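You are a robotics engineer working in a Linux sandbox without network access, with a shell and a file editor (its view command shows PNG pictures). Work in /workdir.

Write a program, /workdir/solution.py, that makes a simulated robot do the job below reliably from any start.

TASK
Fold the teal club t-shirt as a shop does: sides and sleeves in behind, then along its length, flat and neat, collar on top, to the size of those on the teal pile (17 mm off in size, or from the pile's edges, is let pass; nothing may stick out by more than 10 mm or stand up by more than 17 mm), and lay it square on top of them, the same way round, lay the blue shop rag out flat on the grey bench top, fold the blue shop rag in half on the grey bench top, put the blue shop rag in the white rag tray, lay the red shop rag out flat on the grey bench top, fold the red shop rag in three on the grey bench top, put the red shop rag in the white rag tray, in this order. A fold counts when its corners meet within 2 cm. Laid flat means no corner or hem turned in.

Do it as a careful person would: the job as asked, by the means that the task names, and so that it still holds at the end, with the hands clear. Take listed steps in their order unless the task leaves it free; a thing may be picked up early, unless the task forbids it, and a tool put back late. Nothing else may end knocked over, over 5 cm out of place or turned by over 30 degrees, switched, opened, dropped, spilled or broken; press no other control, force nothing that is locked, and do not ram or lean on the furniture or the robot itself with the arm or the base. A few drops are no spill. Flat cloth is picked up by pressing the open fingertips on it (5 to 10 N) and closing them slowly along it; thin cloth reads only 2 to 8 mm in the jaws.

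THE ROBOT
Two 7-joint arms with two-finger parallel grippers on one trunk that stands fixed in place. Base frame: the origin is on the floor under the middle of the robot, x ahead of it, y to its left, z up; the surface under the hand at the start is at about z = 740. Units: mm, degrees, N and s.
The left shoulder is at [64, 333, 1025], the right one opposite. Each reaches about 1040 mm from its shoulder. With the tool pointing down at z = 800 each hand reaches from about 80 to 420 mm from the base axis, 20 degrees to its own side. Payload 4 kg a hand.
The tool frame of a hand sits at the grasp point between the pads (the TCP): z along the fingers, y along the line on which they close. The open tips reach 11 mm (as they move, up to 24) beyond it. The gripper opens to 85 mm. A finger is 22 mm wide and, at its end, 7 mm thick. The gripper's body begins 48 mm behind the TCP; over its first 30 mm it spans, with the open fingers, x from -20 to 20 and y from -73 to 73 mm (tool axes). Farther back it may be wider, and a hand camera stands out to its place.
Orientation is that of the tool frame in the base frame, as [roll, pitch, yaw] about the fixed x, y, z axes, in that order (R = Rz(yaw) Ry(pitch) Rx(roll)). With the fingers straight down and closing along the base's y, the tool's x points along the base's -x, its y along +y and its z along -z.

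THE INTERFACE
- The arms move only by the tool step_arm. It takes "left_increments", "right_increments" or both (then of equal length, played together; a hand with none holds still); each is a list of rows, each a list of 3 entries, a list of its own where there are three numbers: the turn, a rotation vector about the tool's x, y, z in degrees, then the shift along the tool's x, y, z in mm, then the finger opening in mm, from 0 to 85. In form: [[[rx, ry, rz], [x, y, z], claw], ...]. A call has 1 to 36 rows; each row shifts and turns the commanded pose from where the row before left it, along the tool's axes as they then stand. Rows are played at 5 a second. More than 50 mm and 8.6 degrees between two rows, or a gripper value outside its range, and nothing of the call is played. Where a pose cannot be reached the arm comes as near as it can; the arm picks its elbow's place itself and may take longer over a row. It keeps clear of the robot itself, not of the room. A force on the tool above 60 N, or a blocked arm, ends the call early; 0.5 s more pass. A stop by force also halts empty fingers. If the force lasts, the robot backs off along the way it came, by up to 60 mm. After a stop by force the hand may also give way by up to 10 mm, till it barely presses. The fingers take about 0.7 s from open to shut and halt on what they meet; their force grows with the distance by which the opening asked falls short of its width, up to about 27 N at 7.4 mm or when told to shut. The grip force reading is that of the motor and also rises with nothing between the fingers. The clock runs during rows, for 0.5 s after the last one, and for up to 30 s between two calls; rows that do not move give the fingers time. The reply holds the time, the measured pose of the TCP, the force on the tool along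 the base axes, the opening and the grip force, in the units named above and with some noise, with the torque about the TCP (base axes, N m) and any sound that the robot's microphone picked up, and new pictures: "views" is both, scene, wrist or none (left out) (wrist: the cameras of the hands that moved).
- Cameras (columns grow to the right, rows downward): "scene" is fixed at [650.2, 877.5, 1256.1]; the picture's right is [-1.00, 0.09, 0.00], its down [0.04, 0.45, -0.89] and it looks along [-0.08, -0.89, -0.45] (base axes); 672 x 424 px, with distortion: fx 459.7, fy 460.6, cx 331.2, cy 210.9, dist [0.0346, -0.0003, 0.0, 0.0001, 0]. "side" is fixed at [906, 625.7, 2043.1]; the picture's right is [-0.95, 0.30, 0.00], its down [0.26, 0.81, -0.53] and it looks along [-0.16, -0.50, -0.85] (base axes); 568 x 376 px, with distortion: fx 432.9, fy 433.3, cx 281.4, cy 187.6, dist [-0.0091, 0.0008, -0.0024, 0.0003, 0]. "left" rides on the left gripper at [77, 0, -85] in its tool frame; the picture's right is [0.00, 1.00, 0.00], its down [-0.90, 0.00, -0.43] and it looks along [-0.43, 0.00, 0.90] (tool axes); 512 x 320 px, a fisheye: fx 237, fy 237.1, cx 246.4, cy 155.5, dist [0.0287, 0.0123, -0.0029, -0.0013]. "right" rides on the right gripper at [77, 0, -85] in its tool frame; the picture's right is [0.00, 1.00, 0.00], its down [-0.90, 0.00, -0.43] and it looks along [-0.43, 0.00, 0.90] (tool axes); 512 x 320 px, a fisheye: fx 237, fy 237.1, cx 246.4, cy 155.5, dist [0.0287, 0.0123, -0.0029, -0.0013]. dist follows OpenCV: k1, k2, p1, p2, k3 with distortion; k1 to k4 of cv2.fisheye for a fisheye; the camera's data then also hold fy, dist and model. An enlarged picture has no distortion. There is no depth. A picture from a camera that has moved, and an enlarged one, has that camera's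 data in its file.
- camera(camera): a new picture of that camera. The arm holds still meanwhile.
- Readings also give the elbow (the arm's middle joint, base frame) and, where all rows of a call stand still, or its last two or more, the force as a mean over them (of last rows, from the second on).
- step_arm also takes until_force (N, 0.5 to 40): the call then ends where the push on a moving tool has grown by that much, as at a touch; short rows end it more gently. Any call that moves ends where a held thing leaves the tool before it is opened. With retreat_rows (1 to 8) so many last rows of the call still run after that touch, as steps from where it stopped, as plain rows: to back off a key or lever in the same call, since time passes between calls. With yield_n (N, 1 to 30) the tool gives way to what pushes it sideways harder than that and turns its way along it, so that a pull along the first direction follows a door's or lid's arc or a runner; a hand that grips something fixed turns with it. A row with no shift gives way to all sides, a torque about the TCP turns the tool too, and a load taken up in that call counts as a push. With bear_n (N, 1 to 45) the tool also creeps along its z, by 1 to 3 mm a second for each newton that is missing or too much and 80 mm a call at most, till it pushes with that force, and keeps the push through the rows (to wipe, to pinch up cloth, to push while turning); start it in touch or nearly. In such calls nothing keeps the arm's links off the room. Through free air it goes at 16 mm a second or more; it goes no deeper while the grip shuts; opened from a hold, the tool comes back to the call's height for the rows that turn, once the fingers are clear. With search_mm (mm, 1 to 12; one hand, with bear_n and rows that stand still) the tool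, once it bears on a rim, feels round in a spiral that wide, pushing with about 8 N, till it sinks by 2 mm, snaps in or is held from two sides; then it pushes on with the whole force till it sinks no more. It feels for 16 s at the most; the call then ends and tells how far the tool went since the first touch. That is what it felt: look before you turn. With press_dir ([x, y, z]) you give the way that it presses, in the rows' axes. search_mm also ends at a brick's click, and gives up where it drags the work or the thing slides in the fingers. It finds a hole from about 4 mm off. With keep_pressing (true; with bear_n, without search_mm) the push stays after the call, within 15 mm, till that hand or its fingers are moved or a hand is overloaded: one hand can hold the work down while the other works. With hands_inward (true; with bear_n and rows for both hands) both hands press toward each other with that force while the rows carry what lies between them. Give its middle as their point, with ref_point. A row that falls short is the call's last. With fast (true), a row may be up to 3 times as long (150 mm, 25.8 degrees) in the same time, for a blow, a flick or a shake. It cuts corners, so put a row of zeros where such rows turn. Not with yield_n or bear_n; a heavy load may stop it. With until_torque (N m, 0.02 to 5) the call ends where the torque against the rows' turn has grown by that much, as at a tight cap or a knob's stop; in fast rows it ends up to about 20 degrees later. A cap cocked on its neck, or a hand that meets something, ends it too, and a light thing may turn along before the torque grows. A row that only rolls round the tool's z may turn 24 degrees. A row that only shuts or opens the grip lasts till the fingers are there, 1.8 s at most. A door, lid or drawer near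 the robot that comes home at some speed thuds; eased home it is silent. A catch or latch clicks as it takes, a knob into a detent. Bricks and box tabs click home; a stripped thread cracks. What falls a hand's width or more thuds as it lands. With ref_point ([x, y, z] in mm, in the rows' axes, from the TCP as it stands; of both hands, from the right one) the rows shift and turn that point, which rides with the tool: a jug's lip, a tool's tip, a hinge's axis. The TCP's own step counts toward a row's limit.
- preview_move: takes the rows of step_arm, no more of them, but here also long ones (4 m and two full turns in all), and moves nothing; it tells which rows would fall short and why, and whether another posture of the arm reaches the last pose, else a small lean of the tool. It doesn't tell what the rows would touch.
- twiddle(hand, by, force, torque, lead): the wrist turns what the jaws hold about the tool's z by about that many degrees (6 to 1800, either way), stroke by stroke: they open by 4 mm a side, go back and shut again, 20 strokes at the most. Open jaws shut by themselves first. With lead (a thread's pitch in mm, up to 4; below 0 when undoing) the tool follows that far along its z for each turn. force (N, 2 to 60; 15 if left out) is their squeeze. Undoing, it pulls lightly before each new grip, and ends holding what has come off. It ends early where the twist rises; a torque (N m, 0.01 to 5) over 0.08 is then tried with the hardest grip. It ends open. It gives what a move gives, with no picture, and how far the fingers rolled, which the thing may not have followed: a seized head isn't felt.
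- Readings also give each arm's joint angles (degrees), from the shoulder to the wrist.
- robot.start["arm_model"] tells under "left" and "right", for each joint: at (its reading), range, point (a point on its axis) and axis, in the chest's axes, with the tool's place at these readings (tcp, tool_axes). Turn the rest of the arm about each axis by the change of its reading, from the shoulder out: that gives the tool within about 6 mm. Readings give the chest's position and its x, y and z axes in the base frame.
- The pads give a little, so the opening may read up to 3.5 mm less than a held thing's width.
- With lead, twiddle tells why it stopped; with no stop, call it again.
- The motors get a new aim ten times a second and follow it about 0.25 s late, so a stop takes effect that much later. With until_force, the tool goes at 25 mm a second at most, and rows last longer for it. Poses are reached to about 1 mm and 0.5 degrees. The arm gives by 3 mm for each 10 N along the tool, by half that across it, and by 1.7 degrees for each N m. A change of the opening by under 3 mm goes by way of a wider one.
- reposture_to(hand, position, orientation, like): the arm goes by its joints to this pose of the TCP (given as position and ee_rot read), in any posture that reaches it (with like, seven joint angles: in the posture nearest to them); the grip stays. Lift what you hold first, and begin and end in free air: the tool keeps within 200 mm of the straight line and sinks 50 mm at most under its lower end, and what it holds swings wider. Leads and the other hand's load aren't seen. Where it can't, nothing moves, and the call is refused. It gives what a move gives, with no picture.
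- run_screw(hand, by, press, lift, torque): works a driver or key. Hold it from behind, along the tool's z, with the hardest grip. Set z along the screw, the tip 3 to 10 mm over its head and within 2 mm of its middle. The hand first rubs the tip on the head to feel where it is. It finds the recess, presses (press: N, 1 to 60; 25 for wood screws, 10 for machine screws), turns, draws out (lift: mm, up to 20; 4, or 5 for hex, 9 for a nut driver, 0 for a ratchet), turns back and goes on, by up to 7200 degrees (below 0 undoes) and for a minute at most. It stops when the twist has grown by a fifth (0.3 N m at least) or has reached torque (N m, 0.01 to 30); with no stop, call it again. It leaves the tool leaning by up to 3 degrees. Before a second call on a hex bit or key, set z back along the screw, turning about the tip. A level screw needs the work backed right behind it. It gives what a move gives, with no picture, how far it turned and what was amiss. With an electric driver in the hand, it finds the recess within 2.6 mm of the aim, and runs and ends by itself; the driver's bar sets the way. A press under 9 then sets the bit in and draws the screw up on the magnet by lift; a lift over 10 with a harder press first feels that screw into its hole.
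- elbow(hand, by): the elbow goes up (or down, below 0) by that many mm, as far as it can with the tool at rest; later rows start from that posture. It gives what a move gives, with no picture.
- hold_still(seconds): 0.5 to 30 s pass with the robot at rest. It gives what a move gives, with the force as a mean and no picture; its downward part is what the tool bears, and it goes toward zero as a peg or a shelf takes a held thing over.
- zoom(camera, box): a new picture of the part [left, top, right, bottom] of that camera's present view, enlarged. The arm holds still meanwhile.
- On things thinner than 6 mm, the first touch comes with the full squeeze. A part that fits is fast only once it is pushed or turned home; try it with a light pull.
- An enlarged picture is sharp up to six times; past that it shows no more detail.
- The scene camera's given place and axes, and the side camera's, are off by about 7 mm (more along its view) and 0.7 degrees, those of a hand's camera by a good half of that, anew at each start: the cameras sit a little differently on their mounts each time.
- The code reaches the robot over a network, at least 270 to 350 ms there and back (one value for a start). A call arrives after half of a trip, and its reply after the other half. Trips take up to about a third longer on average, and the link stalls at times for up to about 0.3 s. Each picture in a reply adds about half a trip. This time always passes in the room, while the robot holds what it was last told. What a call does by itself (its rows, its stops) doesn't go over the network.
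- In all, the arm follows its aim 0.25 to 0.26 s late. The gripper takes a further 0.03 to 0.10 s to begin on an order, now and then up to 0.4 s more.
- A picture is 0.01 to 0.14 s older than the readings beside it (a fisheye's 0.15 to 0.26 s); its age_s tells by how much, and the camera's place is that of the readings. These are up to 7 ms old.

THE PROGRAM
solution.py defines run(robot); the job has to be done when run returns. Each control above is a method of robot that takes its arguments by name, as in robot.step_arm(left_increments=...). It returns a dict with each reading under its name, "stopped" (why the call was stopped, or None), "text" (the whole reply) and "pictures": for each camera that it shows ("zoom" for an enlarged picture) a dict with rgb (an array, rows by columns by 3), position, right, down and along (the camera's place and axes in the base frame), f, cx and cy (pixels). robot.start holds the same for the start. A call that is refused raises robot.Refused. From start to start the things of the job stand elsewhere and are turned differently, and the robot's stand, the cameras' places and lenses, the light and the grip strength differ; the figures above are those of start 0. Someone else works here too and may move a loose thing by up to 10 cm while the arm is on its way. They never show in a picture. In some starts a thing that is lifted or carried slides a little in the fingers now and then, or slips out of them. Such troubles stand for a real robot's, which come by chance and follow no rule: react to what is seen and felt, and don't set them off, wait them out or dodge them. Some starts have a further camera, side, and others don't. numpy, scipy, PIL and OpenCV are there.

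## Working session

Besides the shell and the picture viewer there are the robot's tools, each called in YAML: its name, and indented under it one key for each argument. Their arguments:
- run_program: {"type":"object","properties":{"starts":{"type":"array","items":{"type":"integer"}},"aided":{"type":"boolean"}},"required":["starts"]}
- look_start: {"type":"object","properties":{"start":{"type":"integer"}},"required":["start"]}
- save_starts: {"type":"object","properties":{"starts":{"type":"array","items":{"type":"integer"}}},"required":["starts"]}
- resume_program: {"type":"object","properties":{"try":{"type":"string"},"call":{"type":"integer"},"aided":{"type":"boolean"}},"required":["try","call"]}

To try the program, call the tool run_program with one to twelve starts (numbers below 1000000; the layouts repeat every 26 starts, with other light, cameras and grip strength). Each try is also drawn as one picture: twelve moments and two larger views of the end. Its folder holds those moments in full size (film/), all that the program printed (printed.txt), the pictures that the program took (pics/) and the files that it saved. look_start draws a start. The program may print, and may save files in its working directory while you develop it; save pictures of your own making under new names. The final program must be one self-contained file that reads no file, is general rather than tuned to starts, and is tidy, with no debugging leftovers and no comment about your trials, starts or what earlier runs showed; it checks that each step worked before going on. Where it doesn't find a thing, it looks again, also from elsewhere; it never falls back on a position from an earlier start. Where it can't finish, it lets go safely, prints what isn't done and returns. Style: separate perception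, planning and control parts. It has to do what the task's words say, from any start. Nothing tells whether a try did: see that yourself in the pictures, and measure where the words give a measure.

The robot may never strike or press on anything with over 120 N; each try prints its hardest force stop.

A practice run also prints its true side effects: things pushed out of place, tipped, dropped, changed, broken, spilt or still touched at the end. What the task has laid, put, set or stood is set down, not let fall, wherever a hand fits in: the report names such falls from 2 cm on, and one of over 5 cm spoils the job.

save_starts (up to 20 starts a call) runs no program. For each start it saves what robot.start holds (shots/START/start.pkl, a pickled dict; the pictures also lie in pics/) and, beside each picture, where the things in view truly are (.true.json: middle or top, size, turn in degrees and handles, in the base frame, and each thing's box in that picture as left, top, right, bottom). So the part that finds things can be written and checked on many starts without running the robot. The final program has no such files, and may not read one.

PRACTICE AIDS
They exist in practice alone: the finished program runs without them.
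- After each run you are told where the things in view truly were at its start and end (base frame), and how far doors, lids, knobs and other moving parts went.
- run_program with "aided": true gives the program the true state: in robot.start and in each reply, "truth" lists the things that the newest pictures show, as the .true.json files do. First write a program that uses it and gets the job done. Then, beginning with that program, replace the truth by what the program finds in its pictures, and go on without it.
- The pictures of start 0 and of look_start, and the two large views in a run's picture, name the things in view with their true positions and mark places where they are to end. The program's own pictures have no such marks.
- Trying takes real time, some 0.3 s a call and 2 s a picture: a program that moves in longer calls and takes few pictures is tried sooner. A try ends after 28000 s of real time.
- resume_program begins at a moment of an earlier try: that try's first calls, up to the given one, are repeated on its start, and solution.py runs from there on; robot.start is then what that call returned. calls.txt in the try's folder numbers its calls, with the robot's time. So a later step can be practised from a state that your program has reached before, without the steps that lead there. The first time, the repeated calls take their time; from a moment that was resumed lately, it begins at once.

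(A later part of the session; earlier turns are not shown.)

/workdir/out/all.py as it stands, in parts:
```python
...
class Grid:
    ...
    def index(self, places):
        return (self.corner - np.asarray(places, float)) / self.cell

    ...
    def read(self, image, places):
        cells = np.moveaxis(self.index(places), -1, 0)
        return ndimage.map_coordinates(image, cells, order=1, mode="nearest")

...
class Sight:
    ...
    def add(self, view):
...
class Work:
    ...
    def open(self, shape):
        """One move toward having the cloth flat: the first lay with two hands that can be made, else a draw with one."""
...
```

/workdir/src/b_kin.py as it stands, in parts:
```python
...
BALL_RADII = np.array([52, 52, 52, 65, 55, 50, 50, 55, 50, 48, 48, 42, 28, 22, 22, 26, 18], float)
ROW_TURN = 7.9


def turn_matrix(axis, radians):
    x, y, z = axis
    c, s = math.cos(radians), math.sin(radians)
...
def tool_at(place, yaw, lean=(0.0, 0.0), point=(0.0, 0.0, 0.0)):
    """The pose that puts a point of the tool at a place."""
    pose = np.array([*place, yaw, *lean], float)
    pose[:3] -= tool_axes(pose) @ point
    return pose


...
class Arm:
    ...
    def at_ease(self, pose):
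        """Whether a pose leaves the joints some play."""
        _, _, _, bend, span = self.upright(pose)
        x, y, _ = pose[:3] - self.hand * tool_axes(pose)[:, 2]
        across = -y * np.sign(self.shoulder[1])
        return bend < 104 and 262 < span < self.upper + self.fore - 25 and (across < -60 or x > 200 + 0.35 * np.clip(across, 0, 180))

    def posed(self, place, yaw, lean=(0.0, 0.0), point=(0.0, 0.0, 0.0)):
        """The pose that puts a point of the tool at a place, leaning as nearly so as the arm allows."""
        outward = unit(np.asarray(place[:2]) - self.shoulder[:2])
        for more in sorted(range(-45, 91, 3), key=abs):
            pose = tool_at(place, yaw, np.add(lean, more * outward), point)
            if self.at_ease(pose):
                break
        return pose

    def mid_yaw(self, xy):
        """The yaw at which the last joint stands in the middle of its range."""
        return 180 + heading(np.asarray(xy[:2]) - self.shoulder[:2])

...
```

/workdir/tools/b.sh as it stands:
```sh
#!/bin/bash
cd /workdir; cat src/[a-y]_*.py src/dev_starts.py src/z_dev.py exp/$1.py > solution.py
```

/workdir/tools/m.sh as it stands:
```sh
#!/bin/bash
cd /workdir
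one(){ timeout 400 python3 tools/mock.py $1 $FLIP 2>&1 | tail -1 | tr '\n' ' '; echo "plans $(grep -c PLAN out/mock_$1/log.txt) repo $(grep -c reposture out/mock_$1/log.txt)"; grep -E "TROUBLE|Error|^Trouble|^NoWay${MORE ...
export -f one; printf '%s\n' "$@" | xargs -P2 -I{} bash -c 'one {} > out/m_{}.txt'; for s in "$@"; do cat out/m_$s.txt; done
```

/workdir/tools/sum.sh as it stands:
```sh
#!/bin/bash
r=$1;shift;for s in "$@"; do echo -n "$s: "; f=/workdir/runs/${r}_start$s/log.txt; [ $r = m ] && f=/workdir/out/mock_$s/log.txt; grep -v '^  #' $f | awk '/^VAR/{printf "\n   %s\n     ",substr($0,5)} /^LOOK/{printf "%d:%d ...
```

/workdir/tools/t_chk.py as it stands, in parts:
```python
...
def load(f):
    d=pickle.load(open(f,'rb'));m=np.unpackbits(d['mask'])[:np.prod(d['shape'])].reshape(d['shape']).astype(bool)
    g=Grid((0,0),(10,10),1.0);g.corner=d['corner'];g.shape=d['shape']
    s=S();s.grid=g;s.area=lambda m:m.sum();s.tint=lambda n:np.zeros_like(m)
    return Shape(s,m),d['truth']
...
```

```bash
cd /workdir; python3 - <<'E'
p='src/b_kin.py';s=open(p).read()
old=s[s.index("        for more in sorted(range(-45, 91, 3), key=abs):"):s.index("    def mid_yaw")]
s=s.replace(old,"""        for more, back in LEAN_CHANGES:
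            pose = tool_at(place, yaw, np.add(lean, more * outward) - (back, 0), point)
            if self.at_ease(pose):
                return pose
        return tool_at(place, yaw, lean, point)

""")
s=s.replace("ROW_TURN = 7.9\n","""ROW_TURN = 7.9
LEAN_CHANGES = ([(more, 0) for more in sorted(range(-45, 46, 3), key=abs)]
                + [(more, back) for back in (12, 26) for more in sorted(range(-24, 49, 6), key=abs)]
                + [(more, 0) for more in range(48, 76, 4)])
""")
open(p,'w').write(s)
E
tools/b.sh e24; tools/m.sh 13 0; tools/sum.sh m 13 0
```

```text
start 13 sim 602 s, real 48 s plans 20 repo 14
start 0 sim 529 s, real 53 s plans 18 repo 6
13: 
   teal
     1:13 draw 2:32 3:25 draw 4:57 ends 5:98 shoulders 6:143 shoulders 7:143 fold 8:107 fold 9:75 fold 10:38 put pat 11:40 
   blue
     12:32 draw 13:35 slant 14:53 hem 15:74 FLAT fold 16:36 put 17:37 
   red
     18:13 draw 19:32 slant 20:51 hem 21:73 FLAT fold 22:25 put 23:25 
0: 
   teal
     1:25 draw 2:57 ends 3:99 shoulders 4:143 fold 5:106 fold 6:75 fold 7:39 put pat 8:41 
   blue
     9:13 draw 10:32 slant 11:49 hem 12:74 FLAT fold 13:37 put 14:37 
   red
     15:13 draw 16:32 slant 17:47 hem 18:74 FLAT fold 19:26 put 20:25 
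```

run_program:
  starts: [4,10,13,17,20,22]
  aided: true

```text
start 4: the program ran to its end; ended at 926 s after 291 calls; force stops 0; side effects: none; picture: runs/069_start4/film.png
truly, at the start (base frame, mm): teal club t-shirt middle [421.0, 124.0, 772.0], its own corners (two of the hem, then the upper outer ends) [[415.0, 203.0, 741.0], [425.0, 131.0, 741.0], [324.0, 72.0, 741.0], [497.0, 181.0, 741.0]], the middle of its top edge [401.0, 40.0, 745.0], 20% lying open; blue shop rag middle [630.0, 498.0, 758.0], its own corners [[679.0, 425.0, 741.0], [664.0, 538.0, 741.0], [532.0, 528.0, 772.0], [555.0, 397.0, 741.0]], 29% lying open; grey bench top top [610.0, 90.0, 740.0], turned -90.0 degrees; white rag tray top [316.0, -294.0, 744.0], turned -92.0 degrees; red shop rag middle [587.0, -344.0, 761.0], its own corners [[575.0, -344.0, 741.0], [520.0, -306.0, 761.0], [517.0, -348.0, 768.0], [706.0, -402.0, 752.0]], 22% lying open; white rag tray middle [316.0, -294.0, 754.0], turned -92.0 degrees
truly, at the end (base frame, mm): teal club t-shirt middle [413.0, 512.0, 793.0], its own corners (two of the hem, then the upper outer ends) [[500.0, 541.0, 791.0], [502.0, 451.0, 788.0], [439.0, 541.0, 790.0], [456.0, 458.0, 797.0]], the middle of its top edge [525.0, 530.0, 783.0], 28% lying open; blue shop rag middle [299.0, -292.0, 746.0], its own corners [[249.0, -155.0, 761.0], [242.0, -418.0, 759.0], [230.0, -425.0, 746.0], [240.0, -159.0, 745.0]], 51% lying open; grey bench top top [610.0, 90.0, 740.0], turned -90.0 degrees; white rag tray top [316.0, -294.0, 744.0], turned -92.0 degrees; red shop rag middle [312.0, -292.0, 750.0], its own corners [[342.0, -430.0, 748.0], [272.0, -426.0, 759.0], [290.0, -156.0, 768.0], [356.0, -155.0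, 748.0]], 37% lying open; white rag tray middle [316.0, -294.0, 754.0], turned -92.0 degrees; folded club t-shirt middle [418.0, 511.0, 771.0], turned -83.0 degrees; folded club t-shirt middle [430.0, 521.0, 750.0], turned -86.0 degrees

start 10: the program ran to its end; ended at 1433 s after 415 calls; force stops 0; side effects: none; picture: runs/069_start10/film.png
truly, at the start (base frame, mm): teal club t-shirt middle [393.0, 90.0, 772.0], its own corners (two of the hem, then the upper outer ends) [[376.0, 167.0, 741.0], [395.0, 97.0, 741.0], [303.0, 26.0, 741.0], [460.0, 155.0, 741.0]], the middle of its top edge [383.0, 3.0, 745.0], 20% lying open; blue shop rag middle [630.0, 498.0, 758.0], its own corners [[679.0, 426.0, 741.0], [665.0, 538.0, 741.0], [534.0, 519.0, 772.0], [557.0, 398.0, 741.0]], 29% lying open; grey bench top top [610.0, 90.0, 740.0], turned -90.0 degrees; white rag tray top [331.0, -306.0, 744.0], turned -84.0 degrees; red shop rag middle [587.0, -344.0, 761.0], its own corners [[575.0, -344.0, 741.0], [520.0, -306.0, 761.0], [517.0, -348.0, 768.0], [706.0, -402.0, 752.0]], 22% lying open; white rag tray middle [331.0, -306.0, 754.0], turned -84.0 degrees
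truly, at the end (base frame, mm): teal club t-shirt middle [414.0, 549.0, 793.0], its own corners (two of the hem, then the upper outer ends) [[518.0, 632.0, 758.0], [462.0, 495.0, 790.0], [475.0, 489.0, 797.0], [477.0, 531.0, 785.0]], the middle of its top edge [529.0, 535.0, 785.0], 31% lying open; blue shop rag middle [314.0, -309.0, 746.0], its own corners [[231.0, -185.0, 747.0], [272.0, -452.0, 755.0], [272.0, -454.0, 745.0], [229.0, -184.0, 746.0]], 52% lying open; grey bench top top [610.0, 90.0, 740.0], turned -90.0 degrees; white rag tray top [331.0, -306.0, 744.0], turned -84.0 degrees; red shop rag middle [326.0, -302.0, 751.0], its own corners [[308.0, -439.0, 766.0], [283.0, -197.0, 756.0], [342.0, -162.0, 748.0], [384.0, -429.0, 753.0]], 35% lying open; white rag tray middle [331.0, -306.0, 754.0], turned -84.0 degrees; folded club t-shirt middle [421.0, 538.0, 771.0], turned -97.0 degrees; folded club t-shirt middle [430.0, 535.0, 750.0], turned -100.0 degrees

start 13: the program ran to its end; ended at 1686 s after 530 calls; force stops 0; side effects: none; picture: runs/069_start13/film.png
truly, at the start (base frame, mm): teal club t-shirt middle [419.0, 102.0, 772.0], its own corners (two of the hem, then the upper outer ends) [[420.0, 182.0, 741.0], [423.0, 109.0, 741.0], [317.0, 60.0, 741.0], [499.0, 152.0, 741.0]], the middle of its top edge [391.0, 20.0, 745.0], 20% lying open; blue shop rag middle [630.0, 448.0, 758.0], its own corners [[680.0, 376.0, 741.0], [665.0, 488.0, 741.0], [525.0, 462.0, 748.0], [553.0, 350.0, 741.0]], 28% lying open; grey bench top top [610.0, 40.0, 740.0], turned -90.0 degrees; white rag tray top [335.0, -355.0, 744.0], turned 86.0 degrees; red shop rag middle [587.0, -394.0, 761.0], its own corners [[574.0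, -394.0, 741.0], [520.0, -356.0, 761.0], [517.0, -398.0, 768.0], [705.0, -453.0, 752.0]], 22% lying open; white rag tray middle [335.0, -355.0, 754.0], turned 86.0 degrees
truly, at the end (base frame, mm): teal club t-shirt middle [399.0, 484.0, 792.0], its own corners (two of the hem, then the upper outer ends) [[465.0, 573.0, 788.0], [505.0, 458.0, 784.0], [445.0, 524.0, 787.0], [452.0, 452.0, 794.0]], the middle of its top edge [510.0, 525.0, 781.0], 31% lying open; blue shop rag middle [324.0, -352.0, 746.0], its own corners [[269.0, -214.0, 745.0], [270.0, -214.0, 747.0], [252.0, -482.0, 759.0], [250.0, -485.0, 745.0]], 52% lying open; grey bench top top [610.0, 40.0, 740.0], turned -90.0 degrees; white rag tray top [335.0, -355.0, 744.0], turned 86.0 degrees; red shop rag middle [335.0, -356.0, 751.0], its own corners [[379.0, -222.0, 749.0], [312.0, -229.0, 760.0], [296.0, -490.0, 761.0], [366.0, -492.0, 749.0]], 36% lying open; white rag tray middle [335.0, -355.0, 754.0], turned 86.0 degrees; folded club t-shirt middle [400.0, 486.0, 771.0], turned -72.0 degrees; folded club t-shirt middle [409.0, 497.0, 750.0], turned -75.0 degrees

start 17: the program ran to its end; ended at 901 s after 278 calls; force stops 0; side effects: none; picture: runs/069_start17/film.png
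truly, at the start (base frame, mm): teal club t-shirt middle [441.0, 135.0, 772.0], its own corners (two of the hem, then the upper outer ends) [[437.0, 214.0, 741.0], [445.0, 142.0, 741.0], [343.0, 86.0, 741.0], [518.0, 190.0, 741.0]], the middle of its top edge [419.0, 51.0, 745.0], 20% lying open; blue shop rag middle [633.0, 496.0, 759.0], its own corners [[682.0, 425.0, 743.0], [665.0, 538.0, 741.0], [537.0, 529.0, 783.0], [553.0, 402.0, 741.0]], 28% lying open; grey bench top top [610.0, 90.0, 740.0], turned -90.0 degrees; white rag tray top [313.0, -314.0, 744.0], turned -93.0 degrees; red shop rag middle [587.0, -344.0, 761.0], its own corners [[575.0, -344.0, 741.0], [520.0, -306.0, 761.0], [517.0, -348.0, 768.0], [706.0, -402.0, 752.0]], 22% lying open; white rag tray middle [313.0, -314.0, 754.0], turned -93.0 degrees
truly, at the end (base frame, mm): teal club t-shirt middle [425.0, 507.0, 795.0], its own corners (two of the hem, then the upper outer ends) [[505.0, 557.0, 785.0], [495.0, 484.0, 787.0], [456.0, 486.0, 793.0], [462.0, 462.0, 804.0]], the middle of its top edge [542.0, 517.0, 783.0], 28% lying open; blue shop rag middle [303.0, -309.0, 746.0], its own corners [[248.0, -165.0, 747.0], [232.0, -442.0, 747.0], [232.0, -447.0, 745.0], [248.0, -172.0, 745.0]], 53% lying open; grey bench top top [610.0, 90.0, 740.0], turned -90.0 degrees; white rag tray top [313.0, -314.0, 744.0], turned -93.0 degrees; red shop rag middle [311.0, -311.0, 751.0], its own corners [[282.0, -172.0, 757.0], [269.0, -445.0, 767.0], [351.0, -439.0, 749.0], [355.0, -172.0, 749.0]], 34% lying open; white rag tray middle [313.0, -314.0, 754.0], turned -93.0 degrees; folded club t-shirt middle [428.0, 510.0, 771.0], turned -85.0 degrees; folded club t-shirt middle [440.0, 517.0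, 750.0], turned -88.0 degrees

start 20: the program ran to its end; ended at 1733 s after 542 calls; force stops 0; side effects: none; picture: runs/069_start20/film.png
truly, at the start (base frame, mm): teal club t-shirt middle [417.0, 10.0, 772.0], its own corners (two of the hem, then the upper outer ends) [[405.0, 88.0, 741.0], [420.0, 17.0, 741.0], [323.0, -48.0, 741.0], [488.0, 72.0, 741.0]], the middle of its top edge [402.0, -75.0, 745.0], 21% lying open; blue shop rag middle [636.0, 395.0, 765.0], its own corners [[682.0, 324.0, 745.0], [665.0, 438.0, 741.0], [527.0, 420.0, 785.0], [549.0, 308.0, 741.0]], 27% lying open; grey bench top top [610.0, -10.0, 740.0], turned -90.0 degrees; white rag tray top [334.0, -432.0, 744.0], turned -85.0 degrees; red shop rag middle [587.0, -444.0, 761.0], its own corners [[575.0, -444.0, 741.0], [521.0, -406.0, 761.0], [517.0, -448.0, 768.0], [706.0, -502.0, 752.0]], 22% lying open; white rag tray middle [334.0, -432.0, 754.0], turned -85.0 degrees
truly, at the end (base frame, mm): teal club t-shirt middle [479.0, 450.0, 793.0], its own corners (two of the hem, then the upper outer ends) [[565.0, 490.0, 785.0], [559.0, 379.0, 794.0], [520.0, 470.0, 787.0], [525.0, 404.0, 797.0]], the middle of its top edge [596.0, 471.0, 782.0], 31% lying open; blue shop rag middle [321.0, -433.0, 746.0], its own corners [[244.0, -300.0, 746.0], [247.0, -304.0, 749.0], [274.0, -579.0, 745.0], [300.0, -540.0, 746.0]], 52% lying open; grey bench top top [610.0, -10.0, 740.0], turned -90.0 degrees; white rag tray top [334.0, -432.0, 744.0], turned -85.0 degrees; red shop rag middle [556.0, 93.0, 750.0], its own corners [[518.0, 11.0, 742.0], [558.0, -66.0, 752.0], [559.0, 111.0, 741.0], [536.0, 230.0, 743.0]], 47% lying open; folded club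 t-shirt middle [482.0, 449.0, 771.0], turned -83.0 degrees; folded club t-shirt middle [493.0, 458.0, 750.0], turned -86.0 degrees

start 22: the program ran to its end; ended at 1058 s after 324 calls; force stops 0; side effects: none; picture: runs/069_start22/film.png
truly, at the start (base frame, mm): teal club t-shirt middle [458.0, 96.0, 772.0], its own corners (two of the hem, then the upper outer ends) [[453.0, 175.0, 741.0], [462.0, 103.0, 741.0], [360.0, 46.0, 741.0], [535.0, 152.0, 741.0]], the middle of its top edge [437.0, 12.0, 745.0], 20% lying open; blue shop rag middle [632.0, 448.0, 759.0], its own corners [[680.0, 375.0, 741.0], [665.0, 488.0, 741.0], [530.0, 474.0, 782.0], [557.0, 349.0, 741.0]], 29% lying open; grey bench top top [610.0, 40.0, 740.0], turned -90.0 degrees; white rag tray top [314.0, -374.0, 744.0], turned -91.0 degrees; red shop rag middle [587.0, -394.0, 761.0], its own corners [[574.0, -394.0, 741.0], [520.0, -356.0, 761.0], [517.0, -398.0, 768.0], [705.0, -453.0, 752.0]], 22% lying open; white rag tray middle [314.0, -374.0, 754.0], turned -91.0 degrees
truly, at the end (base frame, mm): teal club t-shirt middle [419.0, 483.0, 793.0], its own corners (two of the hem, then the upper outer ends) [[493.0, 566.0, 783.0], [502.0, 400.0, 785.0], [470.0, 465.0, 788.0], [457.0, 437.0, 796.0]], the middle of its top edge [528.0, 512.0, 783.0], 29% lying open; blue shop rag middle [303.0, -367.0, 746.0], its own corners [[237.0, -502.0, 745.0], [237.0, -501.0, 747.0], [240.0, -231.0, 746.0], [242.0, -229.0, 745.0]], 51% lying open; grey bench top top [610.0, 40.0, 740.0], turned -90.0 degrees; white rag tray top [314.0, -374.0, 744.0], turned -91.0 degrees; red shop rag middle [309.0, -374.0, 751.0], its own corners [[350.0, -516.0, 749.0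], [272.0, -504.0, 763.0], [286.0, -230.0, 759.0], [360.0, -248.0, 754.0]], 36% lying open; white rag tray middle [314.0, -374.0, 754.0], turned -91.0 degrees; folded club t-shirt middle [430.0, 480.0, 771.0], turned -93.0 degrees; folded club t-shirt middle [440.0, 479.0, 750.0], turned -96.0 degrees
```

```bash
cd /workdir; tools/sum.sh 069 4 10 13 17 20 22; for s in 4 10 13 17 20 22; do grep -h "^DONE" runs/069_start$s/log.txt | tr '\n' ' '; echo; done; for s in 4 10 13 17 20 22; do head -1 runs/069_start$s/log.txt | awk '{print $NF}'; stat -c %Y runs/069_start$s/log.txt; done; python3 tools/t_pile.py 069 4 10 13 17 20 22
```

```text
4: 
   teal
     1:22 draw 2:29 3:30 draw 4:64 ends 5:111 hem 6:144 shoulders 7:139 hem 8:146 shoulders 9:148 fold 10:104 fold 11:74 fold 12:39 put pat 13:41 
   blue
     14:28 draw 15:39 draw + 16:36 hem 17:63 hem 18:62 over 19:74 iron 20:74 21:74 hem 22:74 iron iron 23:75 FLAT fold 24:37 put 25:37 
   red
     26:18 draw 27:41 slant 28:52 hem + 29:74 FLAT fold 30:27 put 31:25 
10: 
   teal
     1:22 draw 2:25 3:30 draw 4:65 ends 5:115 hem + 6:138 shoulders 7:145 fold 8:105 fold 9:76 fold 10:39 put pat 11:44 ![the t-shirt does not lie square on the pile] undo 12:49 draw 13:50 ends 14:85 third 15:91 third + 16:97 draw 17:61 draw 18:62 ends 19:84 third 20:126 hem 21:127 shoulders 22:141 fold 23:99 fold 24:78 fold 25:40 put pat 26:45 
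   blue
     27:25 draw 28:26 draw 29:39 part 30:68 iron iron iron 31:74 FLAT fold 32:38 put 33:37 
   red
     34:17 draw 35:26 draw 36:27 ends 37:32 draw 38:32 slant ![the fingers are empty] 39:33 slant 40:53 hem 41:74 iron 42:74 FLAT fold 43:26 put 44:23 
13: 
   teal
     1:21 draw 2:22 3:30 draw 4:63 ends 5:115 hem 6:137 shoulders 7:146 fold 8:105 fold 9:75 ![the hands cannot fold the hem up] 10:76 third 11:100 third 12:104 draw 13:50 ends 14:87 third 15:106 hem 16:139 shoulders 17:144 fold 18:105 fold 19:76 fold 20:39 put pat 21:43 
   blue
     22:22 draw ![the fingers are empty] 23:22 draw 24:28 draw 25:29 slant 26:73 iron iron 27:74 FLAT fold 28:38 ![the hands cannot put the blue rag in the tray] 29:38 hem 30:38 part 31:39 hem 32:40 slant 33:52 hem 34:73 iron 35:75 FLAT fold + ![the fingers did not get the fold] 36:69 iron 37:73 iron 38:74 FLAT fold 39:38 put 40:37 
   red
     41:17 draw 42:42 slant 43:33 draw 44:22 draw 45:30 ends 46:31 hem 47:67 hem 48:74 FLAT fold 49:26 put + 50:26 put + 51:26 put + 52:26 ![the red rag cannot be picked up] unfold 53:41 hem ![the fingers are empty] 54:41 hem 55:74 iron 56:74 FLAT fold 57:27 put 58:25 
17: 
   teal
     1:21 draw 2:21 3:30 draw 4:58 ends 5:114 hem 6:141 shoulders 7:144 fold 8:103 fold 9:75 fold 10:38 put pat 11:41 
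   blue
     12:22 draw + 13:30 draw 14:28 hem 15:34 draw 16:29 ends + 17:43 slant 18:44 hem 19:74 FLAT fold 20:38 put 21:37 
   red
     22:18 draw 23:31 slant + 24:42 hem ![the fingers are empty] 25:47 hem 26:73 iron iron 27:73 FLAT fold 28:25 put 29:23 
20: 
   teal
     1:20 draw 2:32 3:30 draw 4:62 ends 5:114 hem 6:142 shoulders 7:146 fold 8:106 fold 9:78 fold 10:40 put pat 11:41 ![the t-shirt does not lie square on the pile] undo 12:57 draw 13:56 ends 14:87 third 15:108 hem 16:143 shoulders 17:149 fold 18:105 fold 19:76 fold 20:39 put pat 21:44 
   blue
     22:31 draw 23:40 part 24:56 part 25:74 iron 26:74 iron 27:74 hem 28:75 iron 29:75 iron 30:75 over 31:74 iron 32:74 iron 33:74 hem 34:75 iron 35:75 iron 36:74 over 37:72 iron iron 38:74 iron 39:74 hem 40:74 iron 41:74 iron 42:75 FLAT fold 43:38 put 44:37 
   red
     45:17 draw 46:32 slant + 47:30 draw 48:29 ends + 49:43 draw 50:39 draw 51:34 draw 52:36 draw 53:25 ends + 54:25 draw 55:23 draw 56:36 draw + 57:25 draw + 58:31 draw 59:26 ends 60:31 draw + ![the red rag does not come to lie flat] 
22: 
   teal
     1:22 draw 2:21 3:30 draw 4:53 ends 5:119 hem 6:135 shoulders 7:146 fold 8:104 fold 9:74 fold ![stopped in row 17 (right hand): the arm was bl] 10:75 third + 11:119 third 12:103 draw 13:65 ends 14:102 shoulders 15:135 hem 16:141 shoulders 17:146 fold 18:105 fold 19:75 fold 20:38 put pat 21:42 
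   blue
     22:21 draw + 23:45 hem 24:74 FLAT fold 25:37 put + 26:37 put + 27:36 put 28:37 
   red
     29:17 draw 30:32 slant 31:55 hem + 32:74 FLAT fold 33:27 put 34:25 
DONE [] 455.4 DONE [] 759.7 DONE [] 924.6 
DONE ['the t-shirt does not lie square on the pile'] 953.9 DONE [] 1157.1 DONE [] 1431.9 
DONE ['the t-shirt does not lie square on the pile'] 722.6 DONE [] 1211.1 DONE [] 1685.2 
DONE [] 369.7 DONE [] 678.9 DONE [] 899.9 
DONE [] 696.1 DONE ['the blue rag does not lie neatly in the tray'] 1229.4 DONE ['the red rag is not folded and put away'] 1732.6 
DONE ['the t-shirt does not lie square on the pile'] 700.1 DONE [] 883.1 DONE [] 1056.9 
1797997953.602756
1798001037
1797997952.9855835
1798002811
1797997953.9188163
1798002898
1797997950.7783747
1798000846
1797997953.8458388
1798002945
1797997953.0302713
1798001729
4 teal packet [219. 189.] neck [95.  2. 22.] hem [71. 15. 30.] [ 67. -75.  27.] top 29.0 | seen [229. 196.] [-114. -100.] [115.  96.] pile err [-12. -10.]
10 teal packet [223. 186.] neck [101.   9.  22.] hem [72. 64. 25.] [ 66. -68.  24.] top 33.0 | seen [240. 212.] [-122. -107.] [118. 105.] pile err [-7.  1.]
10 teal packet  neck [97. 17. 24.] hem [ 70. 111.  -3.] [ 38. -34.  29.] top 34.0 | seen [240. 223.] [-122. -104.] [119. 119.] pile err [-7.  1.]
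13 teal packet [222. 189.] neck [105.   1.  20.] hem [74. 59. 27.] [ 83. -63.  23.] top 32.0 | seen [232. 214.] [-113. -113.] [119. 101.] pile err [-10.  -7.]
17 teal packet [216. 188.] neck [102.  -4.  22.] hem [66. 38. 24.] [ 54. -35.  26.] top 36.0 | seen [231. 196.] [-113. -102.] [118.  94.] pile err [-10.  -7.]
20 teal packet [225. 191.] neck [86. 20. 22.] hem [92. 72. 22.] [ 85. -68.  29.] top 33.0 | seen [228. 211.] [-114. -103.] [114. 108.] pile err [-11.  -6.]
20 teal packet  neck [104.   6.  21.] hem [74. 27. 24.] [ 60. -83.  33.] top 29.0 | seen [236. 208.] [-115. -106.] [121. 102.] pile err [-10.  -7.]
22 teal packet [226. 188.] neck [84. 42. 22.] hem [44. 92. 22.] [ 70. -72.  24.] top 35.0 | seen [237. 221.] [-124. -102.] [113. 120.] pile err [-8. -0.]
```

View /workdir/runs/069_start17/film.png

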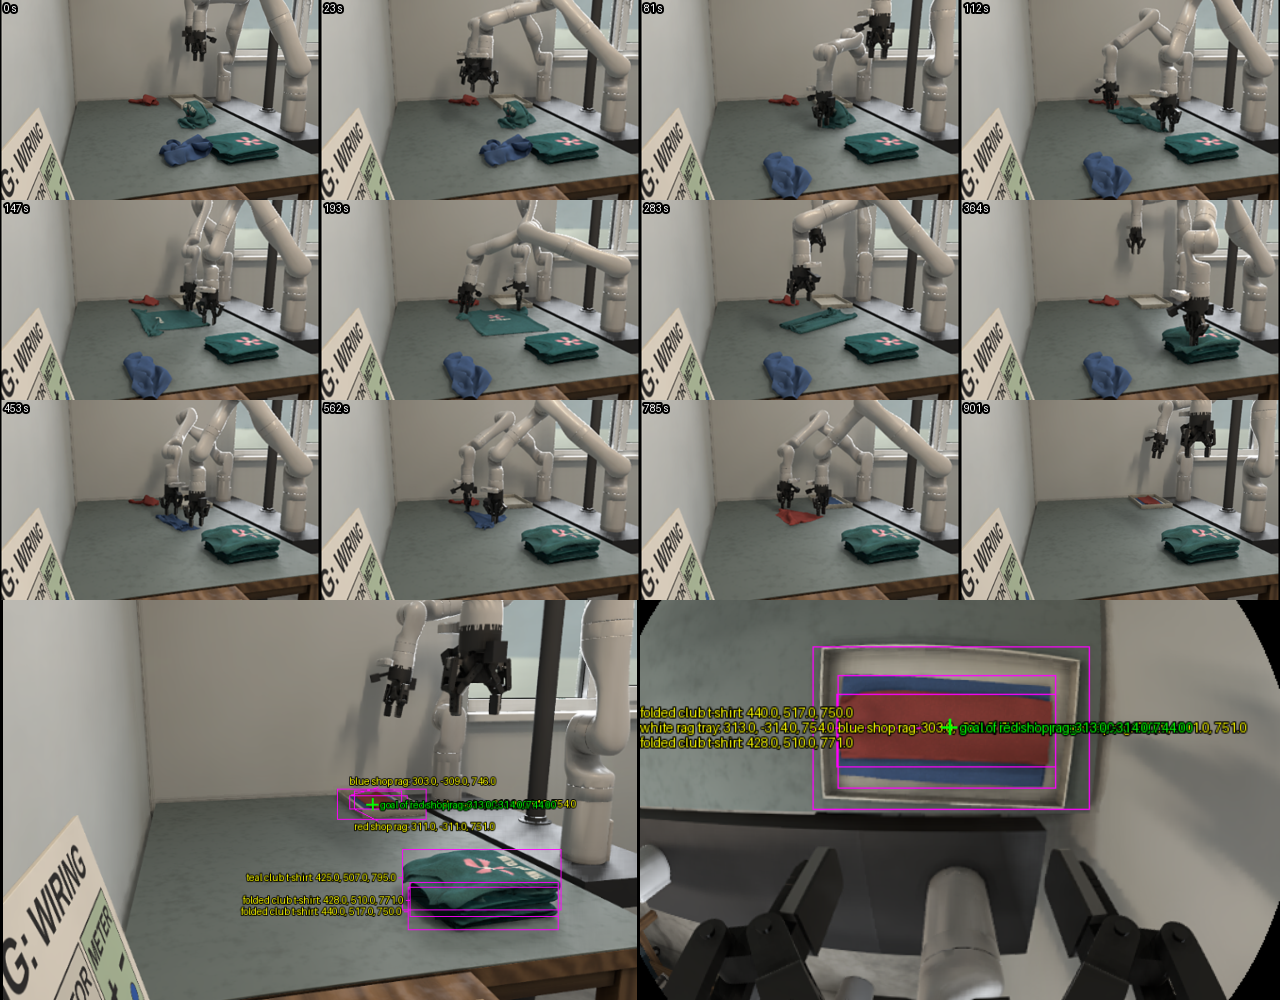

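```bash
cd /workdir; cat tools/t_rc.py; cat tools/t_chk.py | head -30; cat > tools/t_sh.py <<'E'
import sys,pickle,cv2,numpy as np
# t_sh.py cols scale run:start:n ...  (raw sights, contrast raised)
k=int(sys.argv[1]);sc=float(sys.argv[2]);I=[]
for a in sys.argv[3:]:
    r,s,n=a.split(':');d=pickle.load(open(f'/workdir/runs/{r}_start{s}/s{int(n):02d}.pkl','rb'));im=cv2.imdecode(d['colours'],1);m=np.unpackbits(d['mask'])[:im.shape[0]*im.shape[1]].reshape(im.shape[:2])>0
    g=np.median(im[m]);im=np.clip((im.astype(float)-0.35*g)*130/(0.65*g),0,255).astype(np.uint8)
    im=im[45:-45,45:-45];im=cv2.resize(im,None,fx=sc,fy=sc);cv2.putText(im,a,(3,14),0,0.5,(0,255,255));I.append(im)
R=[]
for i in range(0,len(I),k):
    H=max(x.shape[0] for x in I[i:i+k]);R.append(np.hstack([np.pad(x,((0,H-x.shape[0]+2),(0,2),(0,0))) for x in I[i:i+k]]))
W=max(x.shape[1] for x in R);cv2.imwrite('/workdir/out/c.png',np.vstack([np.pad(x,((0,0),(0,W-x.shape[1]),(0,0))) for x in R]))
E
python3 tools/t_sh.py 4 1.3 069:4:12 069:4:13 069:10:10 069:10:11 069:10:25 069:10:26 069:13:20 069:13:21 069:17:10 069:17:11 069:20:10 069:20:11 069:20:20 069:20:21 069:22:20 069:22:21
```

```text
import sys,glob,re;sys.path.insert(0,'tools');from load import load;load(globals());from shape import stored
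sc=float(sys.argv[1]);ims=[]
for a in sys.argv[2:]:
    r,s,n=a.split(':');sh,d=stored(globals(),f'runs/{r}_start{s}/s{int(n):02d}.pkl');t=d['truth'];im=cv2.imdecode(d['colours'],1)
    b=Box.around(sh.rim,(1,0));b=sh.box(b.axis if b.size[0]<b.size[1]+30 else left_of(b.axis))
    X,Y=np.meshgrid(np.arange(b.size[0]/2+16,-b.size[0]/2-16,-1/sc),np.arange(155,-155,-1/sc),indexing='ij');P=b.centre+X[...,None]*b.axis+Y[...,None]*left_of(b.axis)
    o=np.clip(cv2.remap(im,sh.grid.index(P)[...,::-1].astype(np.float32),None,cv2.INTER_CUBIC)*1.5,0,255).astype(np.uint8)
    if t:
        for c in t['own_corners']:
            l=b.local(c[:2]);p=(int((155-l[1])*sc),int((b.size[0]/2+16-l[0])*sc));cv2.circle(o,p,3,(0,255,0),-1);cv2.putText(o,'%d'%(c[2]-740),(p[0]+(4 if p[0]<200 else -24),p[1]+14),0,0.45,(0,255,255),1)
    cv2.putText(o,a,(int(120*sc),14),0,0.5,(0,255,255),1);ims.append(o)
k=int(2000/ims[0].shape[1]);R=[]
for i in range(0,len(ims),k):
    r=ims[i:i+k];H=max(x.shape[0] for x in r);R.append(np.hstack([np.pad(x,((0,H-x.shape[0]),(0,2),(0,0))) for x in r]))
W=max(r.shape[1] for r in R);cv2.imwrite('out/c.png',np.vstack([np.pad(r,((0,2),(0,W-r.shape[1]),(0,0))) for r in R]))
import sys,glob,pickle,re,os,itertools
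src=''.join(open(f).read() for f in sorted(glob.glob('/workdir/src/[a-f]_*.py')));exec(src)
np.set_printoptions(precision=0,suppress=True,linewidth=200)
class S: pass
def load(f):
    d=pickle.load(open(f,'rb'));m=np.unpackbits(d['mask'])[:np.prod(d['shape'])].reshape(d['shape']).astype(bool)
    g=Grid((0,0),(10,10),1.0);g.corner=d['corner'];g.shape=d['shape']
    s=S();s.grid=g;s.area=lambda m:m.sum();s.tint=lambda n:np.zeros_like(m)
    return Shape(s,m),d['truth']
def miss(C,box,n):
    C=box.local(C)
    if n==2: return min(max(length(C[a]-C[b]),length(C[c]-C[d])) for a,b,c,d in((0,1,2,3),(0,3,1,2)))
    best=1e9
    for k in range(4):
      P=np.roll(C,k,0)
      for sy in(1,-1):
        T=np.array([(45.3,136*sy),(45.3,-136*sy),(-45.3,-136*sy),(-45.3,136*sy)]);best=min(best,np.linalg.norm(P-T,axis=1).max())
    return best
if __name__=='__main__':
  rows=[]
  for d in sys.argv[1:]:
    L=open(d+'/log.txt').read().split('\n');k=0;var=''
    for l in L:
        if l.startswith('VAR'): var=l[4:]
        if l.startswith('LOOK'): k=int(l.split()[1]);cl=l.split()[2]
        if l.startswith('BOX') and cl!='teal':
            sh,t=load(d+'/s%02d.pkl'%k)
            if not t: continue
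            n=int(var[1]) if var[:1] in('F','T') else 2+(cl=='red')
            b=Box.around(sh.rim,(1,0));b=sh.box(b.axis if b.size[0]<b.size[1] else left_of(b.axis));P=b.local(sh.rim)
```

View /workdir/out/c.png

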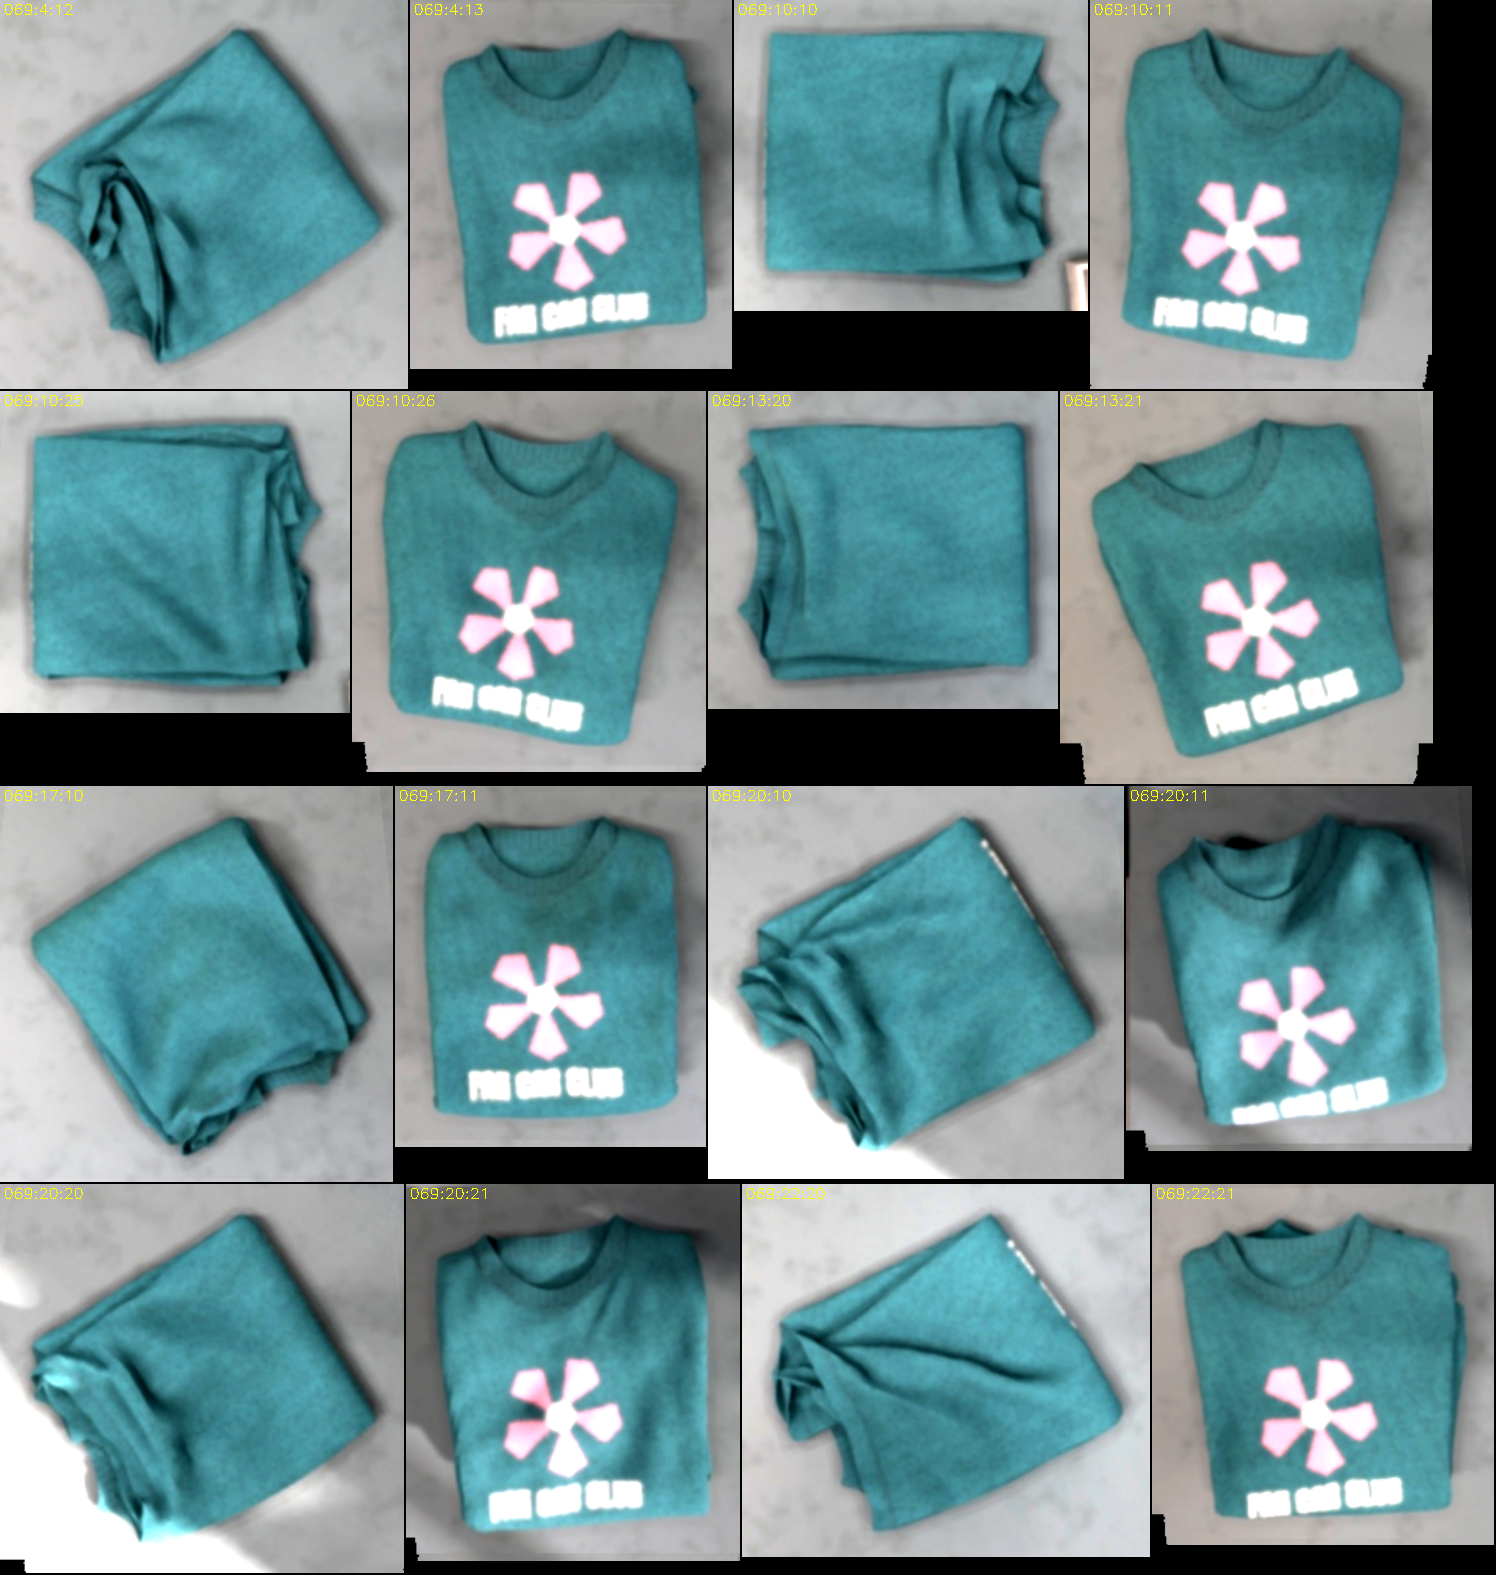

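```bash
cd /workdir; grep -h "ps=" exp/e2[0-3].py | cut -c1-400 | head -5; echo; grep -h LIES runs/069_start{4,10,13,17,20,22}/log.txt | cut -c1-330; for s in 4 10 13 17 20 22; do grep -h "PLAN fold the hem\|PLAN put the t" runs/069_start$s/log.txt | cut -c1-220; done; grep -B8 -A3 "arm was bl" runs/069_start22/log.txt | cut -c1-260 | head -20; grep -B14 "cannot fold the hem" runs/069_start13/log.txt | grep -v "^  #" | cut -c1-260; grep -B12 "cannot put the blue" runs/069_start13/log.txt | cut -c1-260
```

```text
    survey(J,'s8');n=S.pop('n',2);reps=S.pop('reps',3);W=RagWork(J,'blue',n);film=S.pop('film',0);snap=S.pop('snap',0);tray=S.pop('tray',0);V['snap']=S.pop('fsnap',0)

LIES 266:340,40,15 293:340,180,-15 259:300,80,15 273:360,200,-45 258:300,180,-30 362:420,180,-45 inf:360,-60,45 inf:420,-100,45 214:320,0,30 250:440,220,-60 210:400,280,-60 245:500,280,-75 inf:400,-100,60 176:500,-120,90 245:560,-140,90
LIES 269:340,40,15 258:300,180,-15 373:340,120,0 272:360,200,-45 257:300,180,-30 362:420,180,-45 inf:340,-20,30 inf:400,-80,45 inf:440,-120,45 238:420,240,-60 244:500,280,-75 320:460,200,-60 310:420,-120,60 183:500,-120,90 252:560,-140,90
LIES 258:320,120,-15 231:320,20,15 227:260,140,-15 195:320,140,-30 192:360,180,-45 210:280,180,-30 261:340,-100,45 196:320,-40,30 259:400,-120,45 162:520,260,-90 237:420,220,-60 173:460,300,-75 177:520,-180,90 192:460,-160,75 282:400,-120,60
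LIES 253:340,20,15 238:300,60,15 287:340,160,-15 241:360,180,-45 211:300,160,-30 224:340,240,-45 260:360,-80,45 199:320,-20,30 inf:420,-120,45 238:420,220,-60 242:500,260,-75 211:400,280,-60 289:400,-120,60 170:500,-140,90 240:560,-160,90
LIES 156:300,80,-15 186:300,-20,15 225:260,40,0 194:320,140,-30 191:360,180,-45 180:280,100,-30 212:320,-80,30 308:360,-120,45 223:280,-40,30 149:500,240,-90 147:400,220,-60 162:460,280,-75 151:500,-180,90 300:400,-160,60 196:460,-140,75
LIES 173:300,100,-15 184:300,0,15 233:340,-40,15 191:320,140,-30 188:360,180,-45 177:280,100,-30 231:320,-80,30 274:360,-120,45 232:280,-40,30 144:400,220,-60 147:500,260,-90 300:440,180,-60 156:500,-180,90 305:400,-160,60 201:460,-140,75
PLAN fold the hem up #107 r [ 555. -142.] [207.  27.  14.] -> [375. 208.] [207.  17. -21.] l [660. -58.] [207.  -0.   0.] -> [504. 245.] [207.   1. -37.]
PLAN put the t-shirt on the pile #121 l [574. 125.] [214.  -0.   0.] -> [331. 563.] [276.  27. -13.] r [472.  55.] [214.  25.  17.] -> [346. 440.] [276.  11.  19.]
PLAN fold the hem up #81 l [592. 313.] [175.  -0.   0.] -> [555. -73.] [175.  10.  24.] r [460. 322.] [355.  15.  -1.] -> [424. -56.] [355.  19.  29.]
PLAN put the t-shirt on the pile #93 l [434. 101.] [179.  15.  -0.] -> [347. 609.] [ 83.  23. -19.] r [558.  99.] [179. -15.   0.] -> [333. 486.] [83.  6. 30.]
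PLAN fold the hem up #235 l [581. 315.] [179.  -0.   0.] -> [573. -70.] [179.  10.  23.] r [449. 314.] [359.  15.  -0.] -> [442. -64.] [359.  17.  30.]
PLAN put the t-shirt on the pile #247 l [444. 111.] [180.  30.   0.] -> [349. 609.] [ 83.  23. -19.] r [568. 112.] [180.   0.  -0.] -> [334. 486.] [83.  7. 30.]
PLAN fold the hem up #184 r [ 440. -166.] [357.  15.  -1.] -> [462. 225.] [357.  25. -17.] l [ 571. -177.] [177.   0.   0.] -> [594. 221.] [177.  -2. -30.]
PLAN put the t-shirt on the pile #196 l [597.  51.] [181.  -0.   0.] -> [304. 522.] [287.  14.   0.] r [473.  48.] [181.  30.   1.] -> [341. 403.] [287.  14.  38.]
PLAN fold the hem up #87 r [724. 146.] [96. -4. 45.] -> [390. -52.] [146.  16.  27.] l [659. 260.] [301.   0.  -0.] -> [321.  61.] [301.  15.  26.]
PLAN put the t-shirt on the pile #100 l [483. 149.] [302.   0.  -0.] -> [347. 565.] [275.  25.   2.] r [547.  42.] [122.  -0.   0.] -> [355. 441.] [95.  8. 24.]
PLAN fold the hem up #79 r [ 546. -206.] [209.  40.  22.] -> [359. 137.] [209.  14. -26.] l [ 664. -147.] [184.  15.   1.] -> [473. 204.] [234. -14. -41.]
PLAN put the t-shirt on the pile #93 l [556.  51.] [211.  -0.   0.] -> [391. 502.] [277.  22.   2.] r [452. -15.] [211.  26.  16.] -> [408. 380.] [277.  20.  35.]
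PLAN fold the hem up #178 r [ 554. -194.] [207.  40.  20.] -> [378. 152.] [207.  14. -27.] l [ 670. -131.] [207.  13.   7.] -> [497. 208.] [207. -14. -42.]
PLAN put the t-shirt on the pile #188 l [561.  75.] [211.  -0.   0.] -> [394. 502.] [277.  27. -13.] r [455.  10.] [211.  26.  15.] -> [411. 379.] [277.  23.  19.]
PLAN fold the hem up #81 r [ 563. -199.] [209.  39.  22.] -> [370. 144.] [209.  15. -26.] l [ 668. -117.] [209.  13.   7.] -> [495. 191.] [209.   2. -36.]
PLAN fold the hem up #181 r [ 543. -211.] [206.  27.  13.] -> [370. 140.] [206.  13. -27.] l [ 659. -149.] [181.  15.   0.] -> [491. 194.] [231. -15. -42.]
PLAN put the t-shirt on the pile #195 l [563.  58.] [212.  -0.   0.] -> [346. 546.] [267.  25.  -1.] r [463. -17.] [212.  26.  16.] -> [350. 422.] [267.  12.  31.]
LAID 3.1 3.3
  #78 step_arm 7  t 269.9 l [488 119 828] F[ 0.9  1.  -0.4] w20.1 q[20 51 13] r [ 588 -148  825] F[-0.6  0.3 -0.5] w19.9 q[25 73 14]
  #79 step_arm 12  t 274.0 l [ 424  -12 1218] F[ 0.   0.4 -0.5] w84.9 q[66 22 35] r [ 392 -399 1080] F[ 0.3 -0.1  0.4] w85.2 q[ 8  4 22]
  #80 camera left  t 
  #81 zoom left  t 
LOOK 9 teal t 274.0 area 74059 views 2 [[636.0, -143.0, 757.0], [586.0, -171.0, 756.0], [480.0, 134.0, 776.0], [427.0, 96.0, 752.0]] [417.0, 215.0, 742.0] open 0.51 top 776.0
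BOX [514.2  22.2] 119.3 [426.2 179.4] [9.7 2.2]
PLAN fold the hem up #81 r [ 563. -199.] [209.  39.  22.] -> [370. 144.] [209.  15. -26.] l [ 668. -117.] [209.  13.   7.] -> [495. 191.] [209.   2. -36.]
  #82 step_arm 17  t 281.2 l [ 657 -114  874] F[0.8 0.  9.3] w39.5 q[52 65 36] r [ 544 -198  863] F[-0.2  0.   0.6] w40.0 q[-38  52 -64] the right upper arm leant on something, up to 24 N stopped in row 17 (right hand): the arm was blocked; the commanded pose 
TROUBLE stopped in row 17 (right hand): the arm was blocked; the commanded pose is now the measured one
  #83 step_arm 10  t 285.4 l [ 484   23 1127] F[-0.9 -0.4  0.7] w85.2 q[58 26 33] r [ 392 -401 1082] F[-0.2 -0.6 -0.2] w85.7 q[ 3  4 17] the right upper arm leant on something, up to 19 N
  #84 camera left  t 
  #85 zoom left  t 
PLAN fold the second side #74 l [295. 127.] [91.  0.  0.] -> [503. 130.] [ 91. -30.  -1.] r [ 359. -152.] [271.   0.   0.] -> [ 461. -150.] [271. -30.  -1.]
PINCHED 3.1 3.7
LAID 3.1 2.5
LOOK 9 teal t 279.0 area 75172 views 3 [[521.0, -173.0, 761.0], [472.0, -167.0, 766.0], [525.0, 144.0, 764.0], [466.0, 151.0, 757.0]] [527.0, 247.0, 742.0] open 0.51 top 773.0
BOX [513.7  31.8] 88.7 [428.  179.8] [10.6  5.9]
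TROUBLE the hands cannot fold the hem up
  #262 step_arm 11 {'bear_n': 7.0} t 886.7 l [625 186 766] F[-1.3  1.2  8.2] w2.5 q[ -5  61 -40] r [583 -58 766] F[1.6 0.6 6.9] w4.7 q[32 54  8]
PINCHED 4.7 2.5
  #263 step_arm 28  t 893.2 l [762 162 768] F[-0.9 -0.5  2.3] w2.5 q[  4  76 -39] r [718 -90 770] F[-0.5  0.5  0.4] w2.4 q[14 72  1]
LAID 2.4 2.5
  #264 step_arm 7  t 895.8 l [775 161 823] F[-0.2 -0.6  0.2] w20.4 q[  8  77 -39] r [735 -94 824] F[ 0.5 -0.2 -0.2] w19.5 q[13 74  1]
  #265 step_arm 16  t 899.8 l [ 586   54 1043] F[-0.1  0.6  0.3] w85.1 q[ 18  36 -26] r [ 391 -401 1079] F[-0.3  1.   0.5] w84.8 q[-4  4  9]
  #266 camera left  t 
  #267 zoom left  t 
LOOK 28 blue t 899.8 area 38224 views 2 [[650.0, 200.0, 743.0], [649.0, 196.0, 741.0], [604.0, -74.0, 743.0], [598.0, -68.0, 742.0]] None open 0.51 top 756.0
BOX [687.   49.9] 168.9 [136.8 276.7] [3.9 1.8] [-7.6 -3.3  0.8  1.6]
  #268 step_arm 12  t 904.6 l [ 389  401 1081] F[ 0.4  0.  -0.2] w85.1 q[-28   4 -17] r [ 268 -350 1044] F[-0.2  0.4 -0.1] w84.8 q[ -9 -21  -1]
  #269 camera right  t 
TROUBLE the hands cannot put the blue rag in the tray
```

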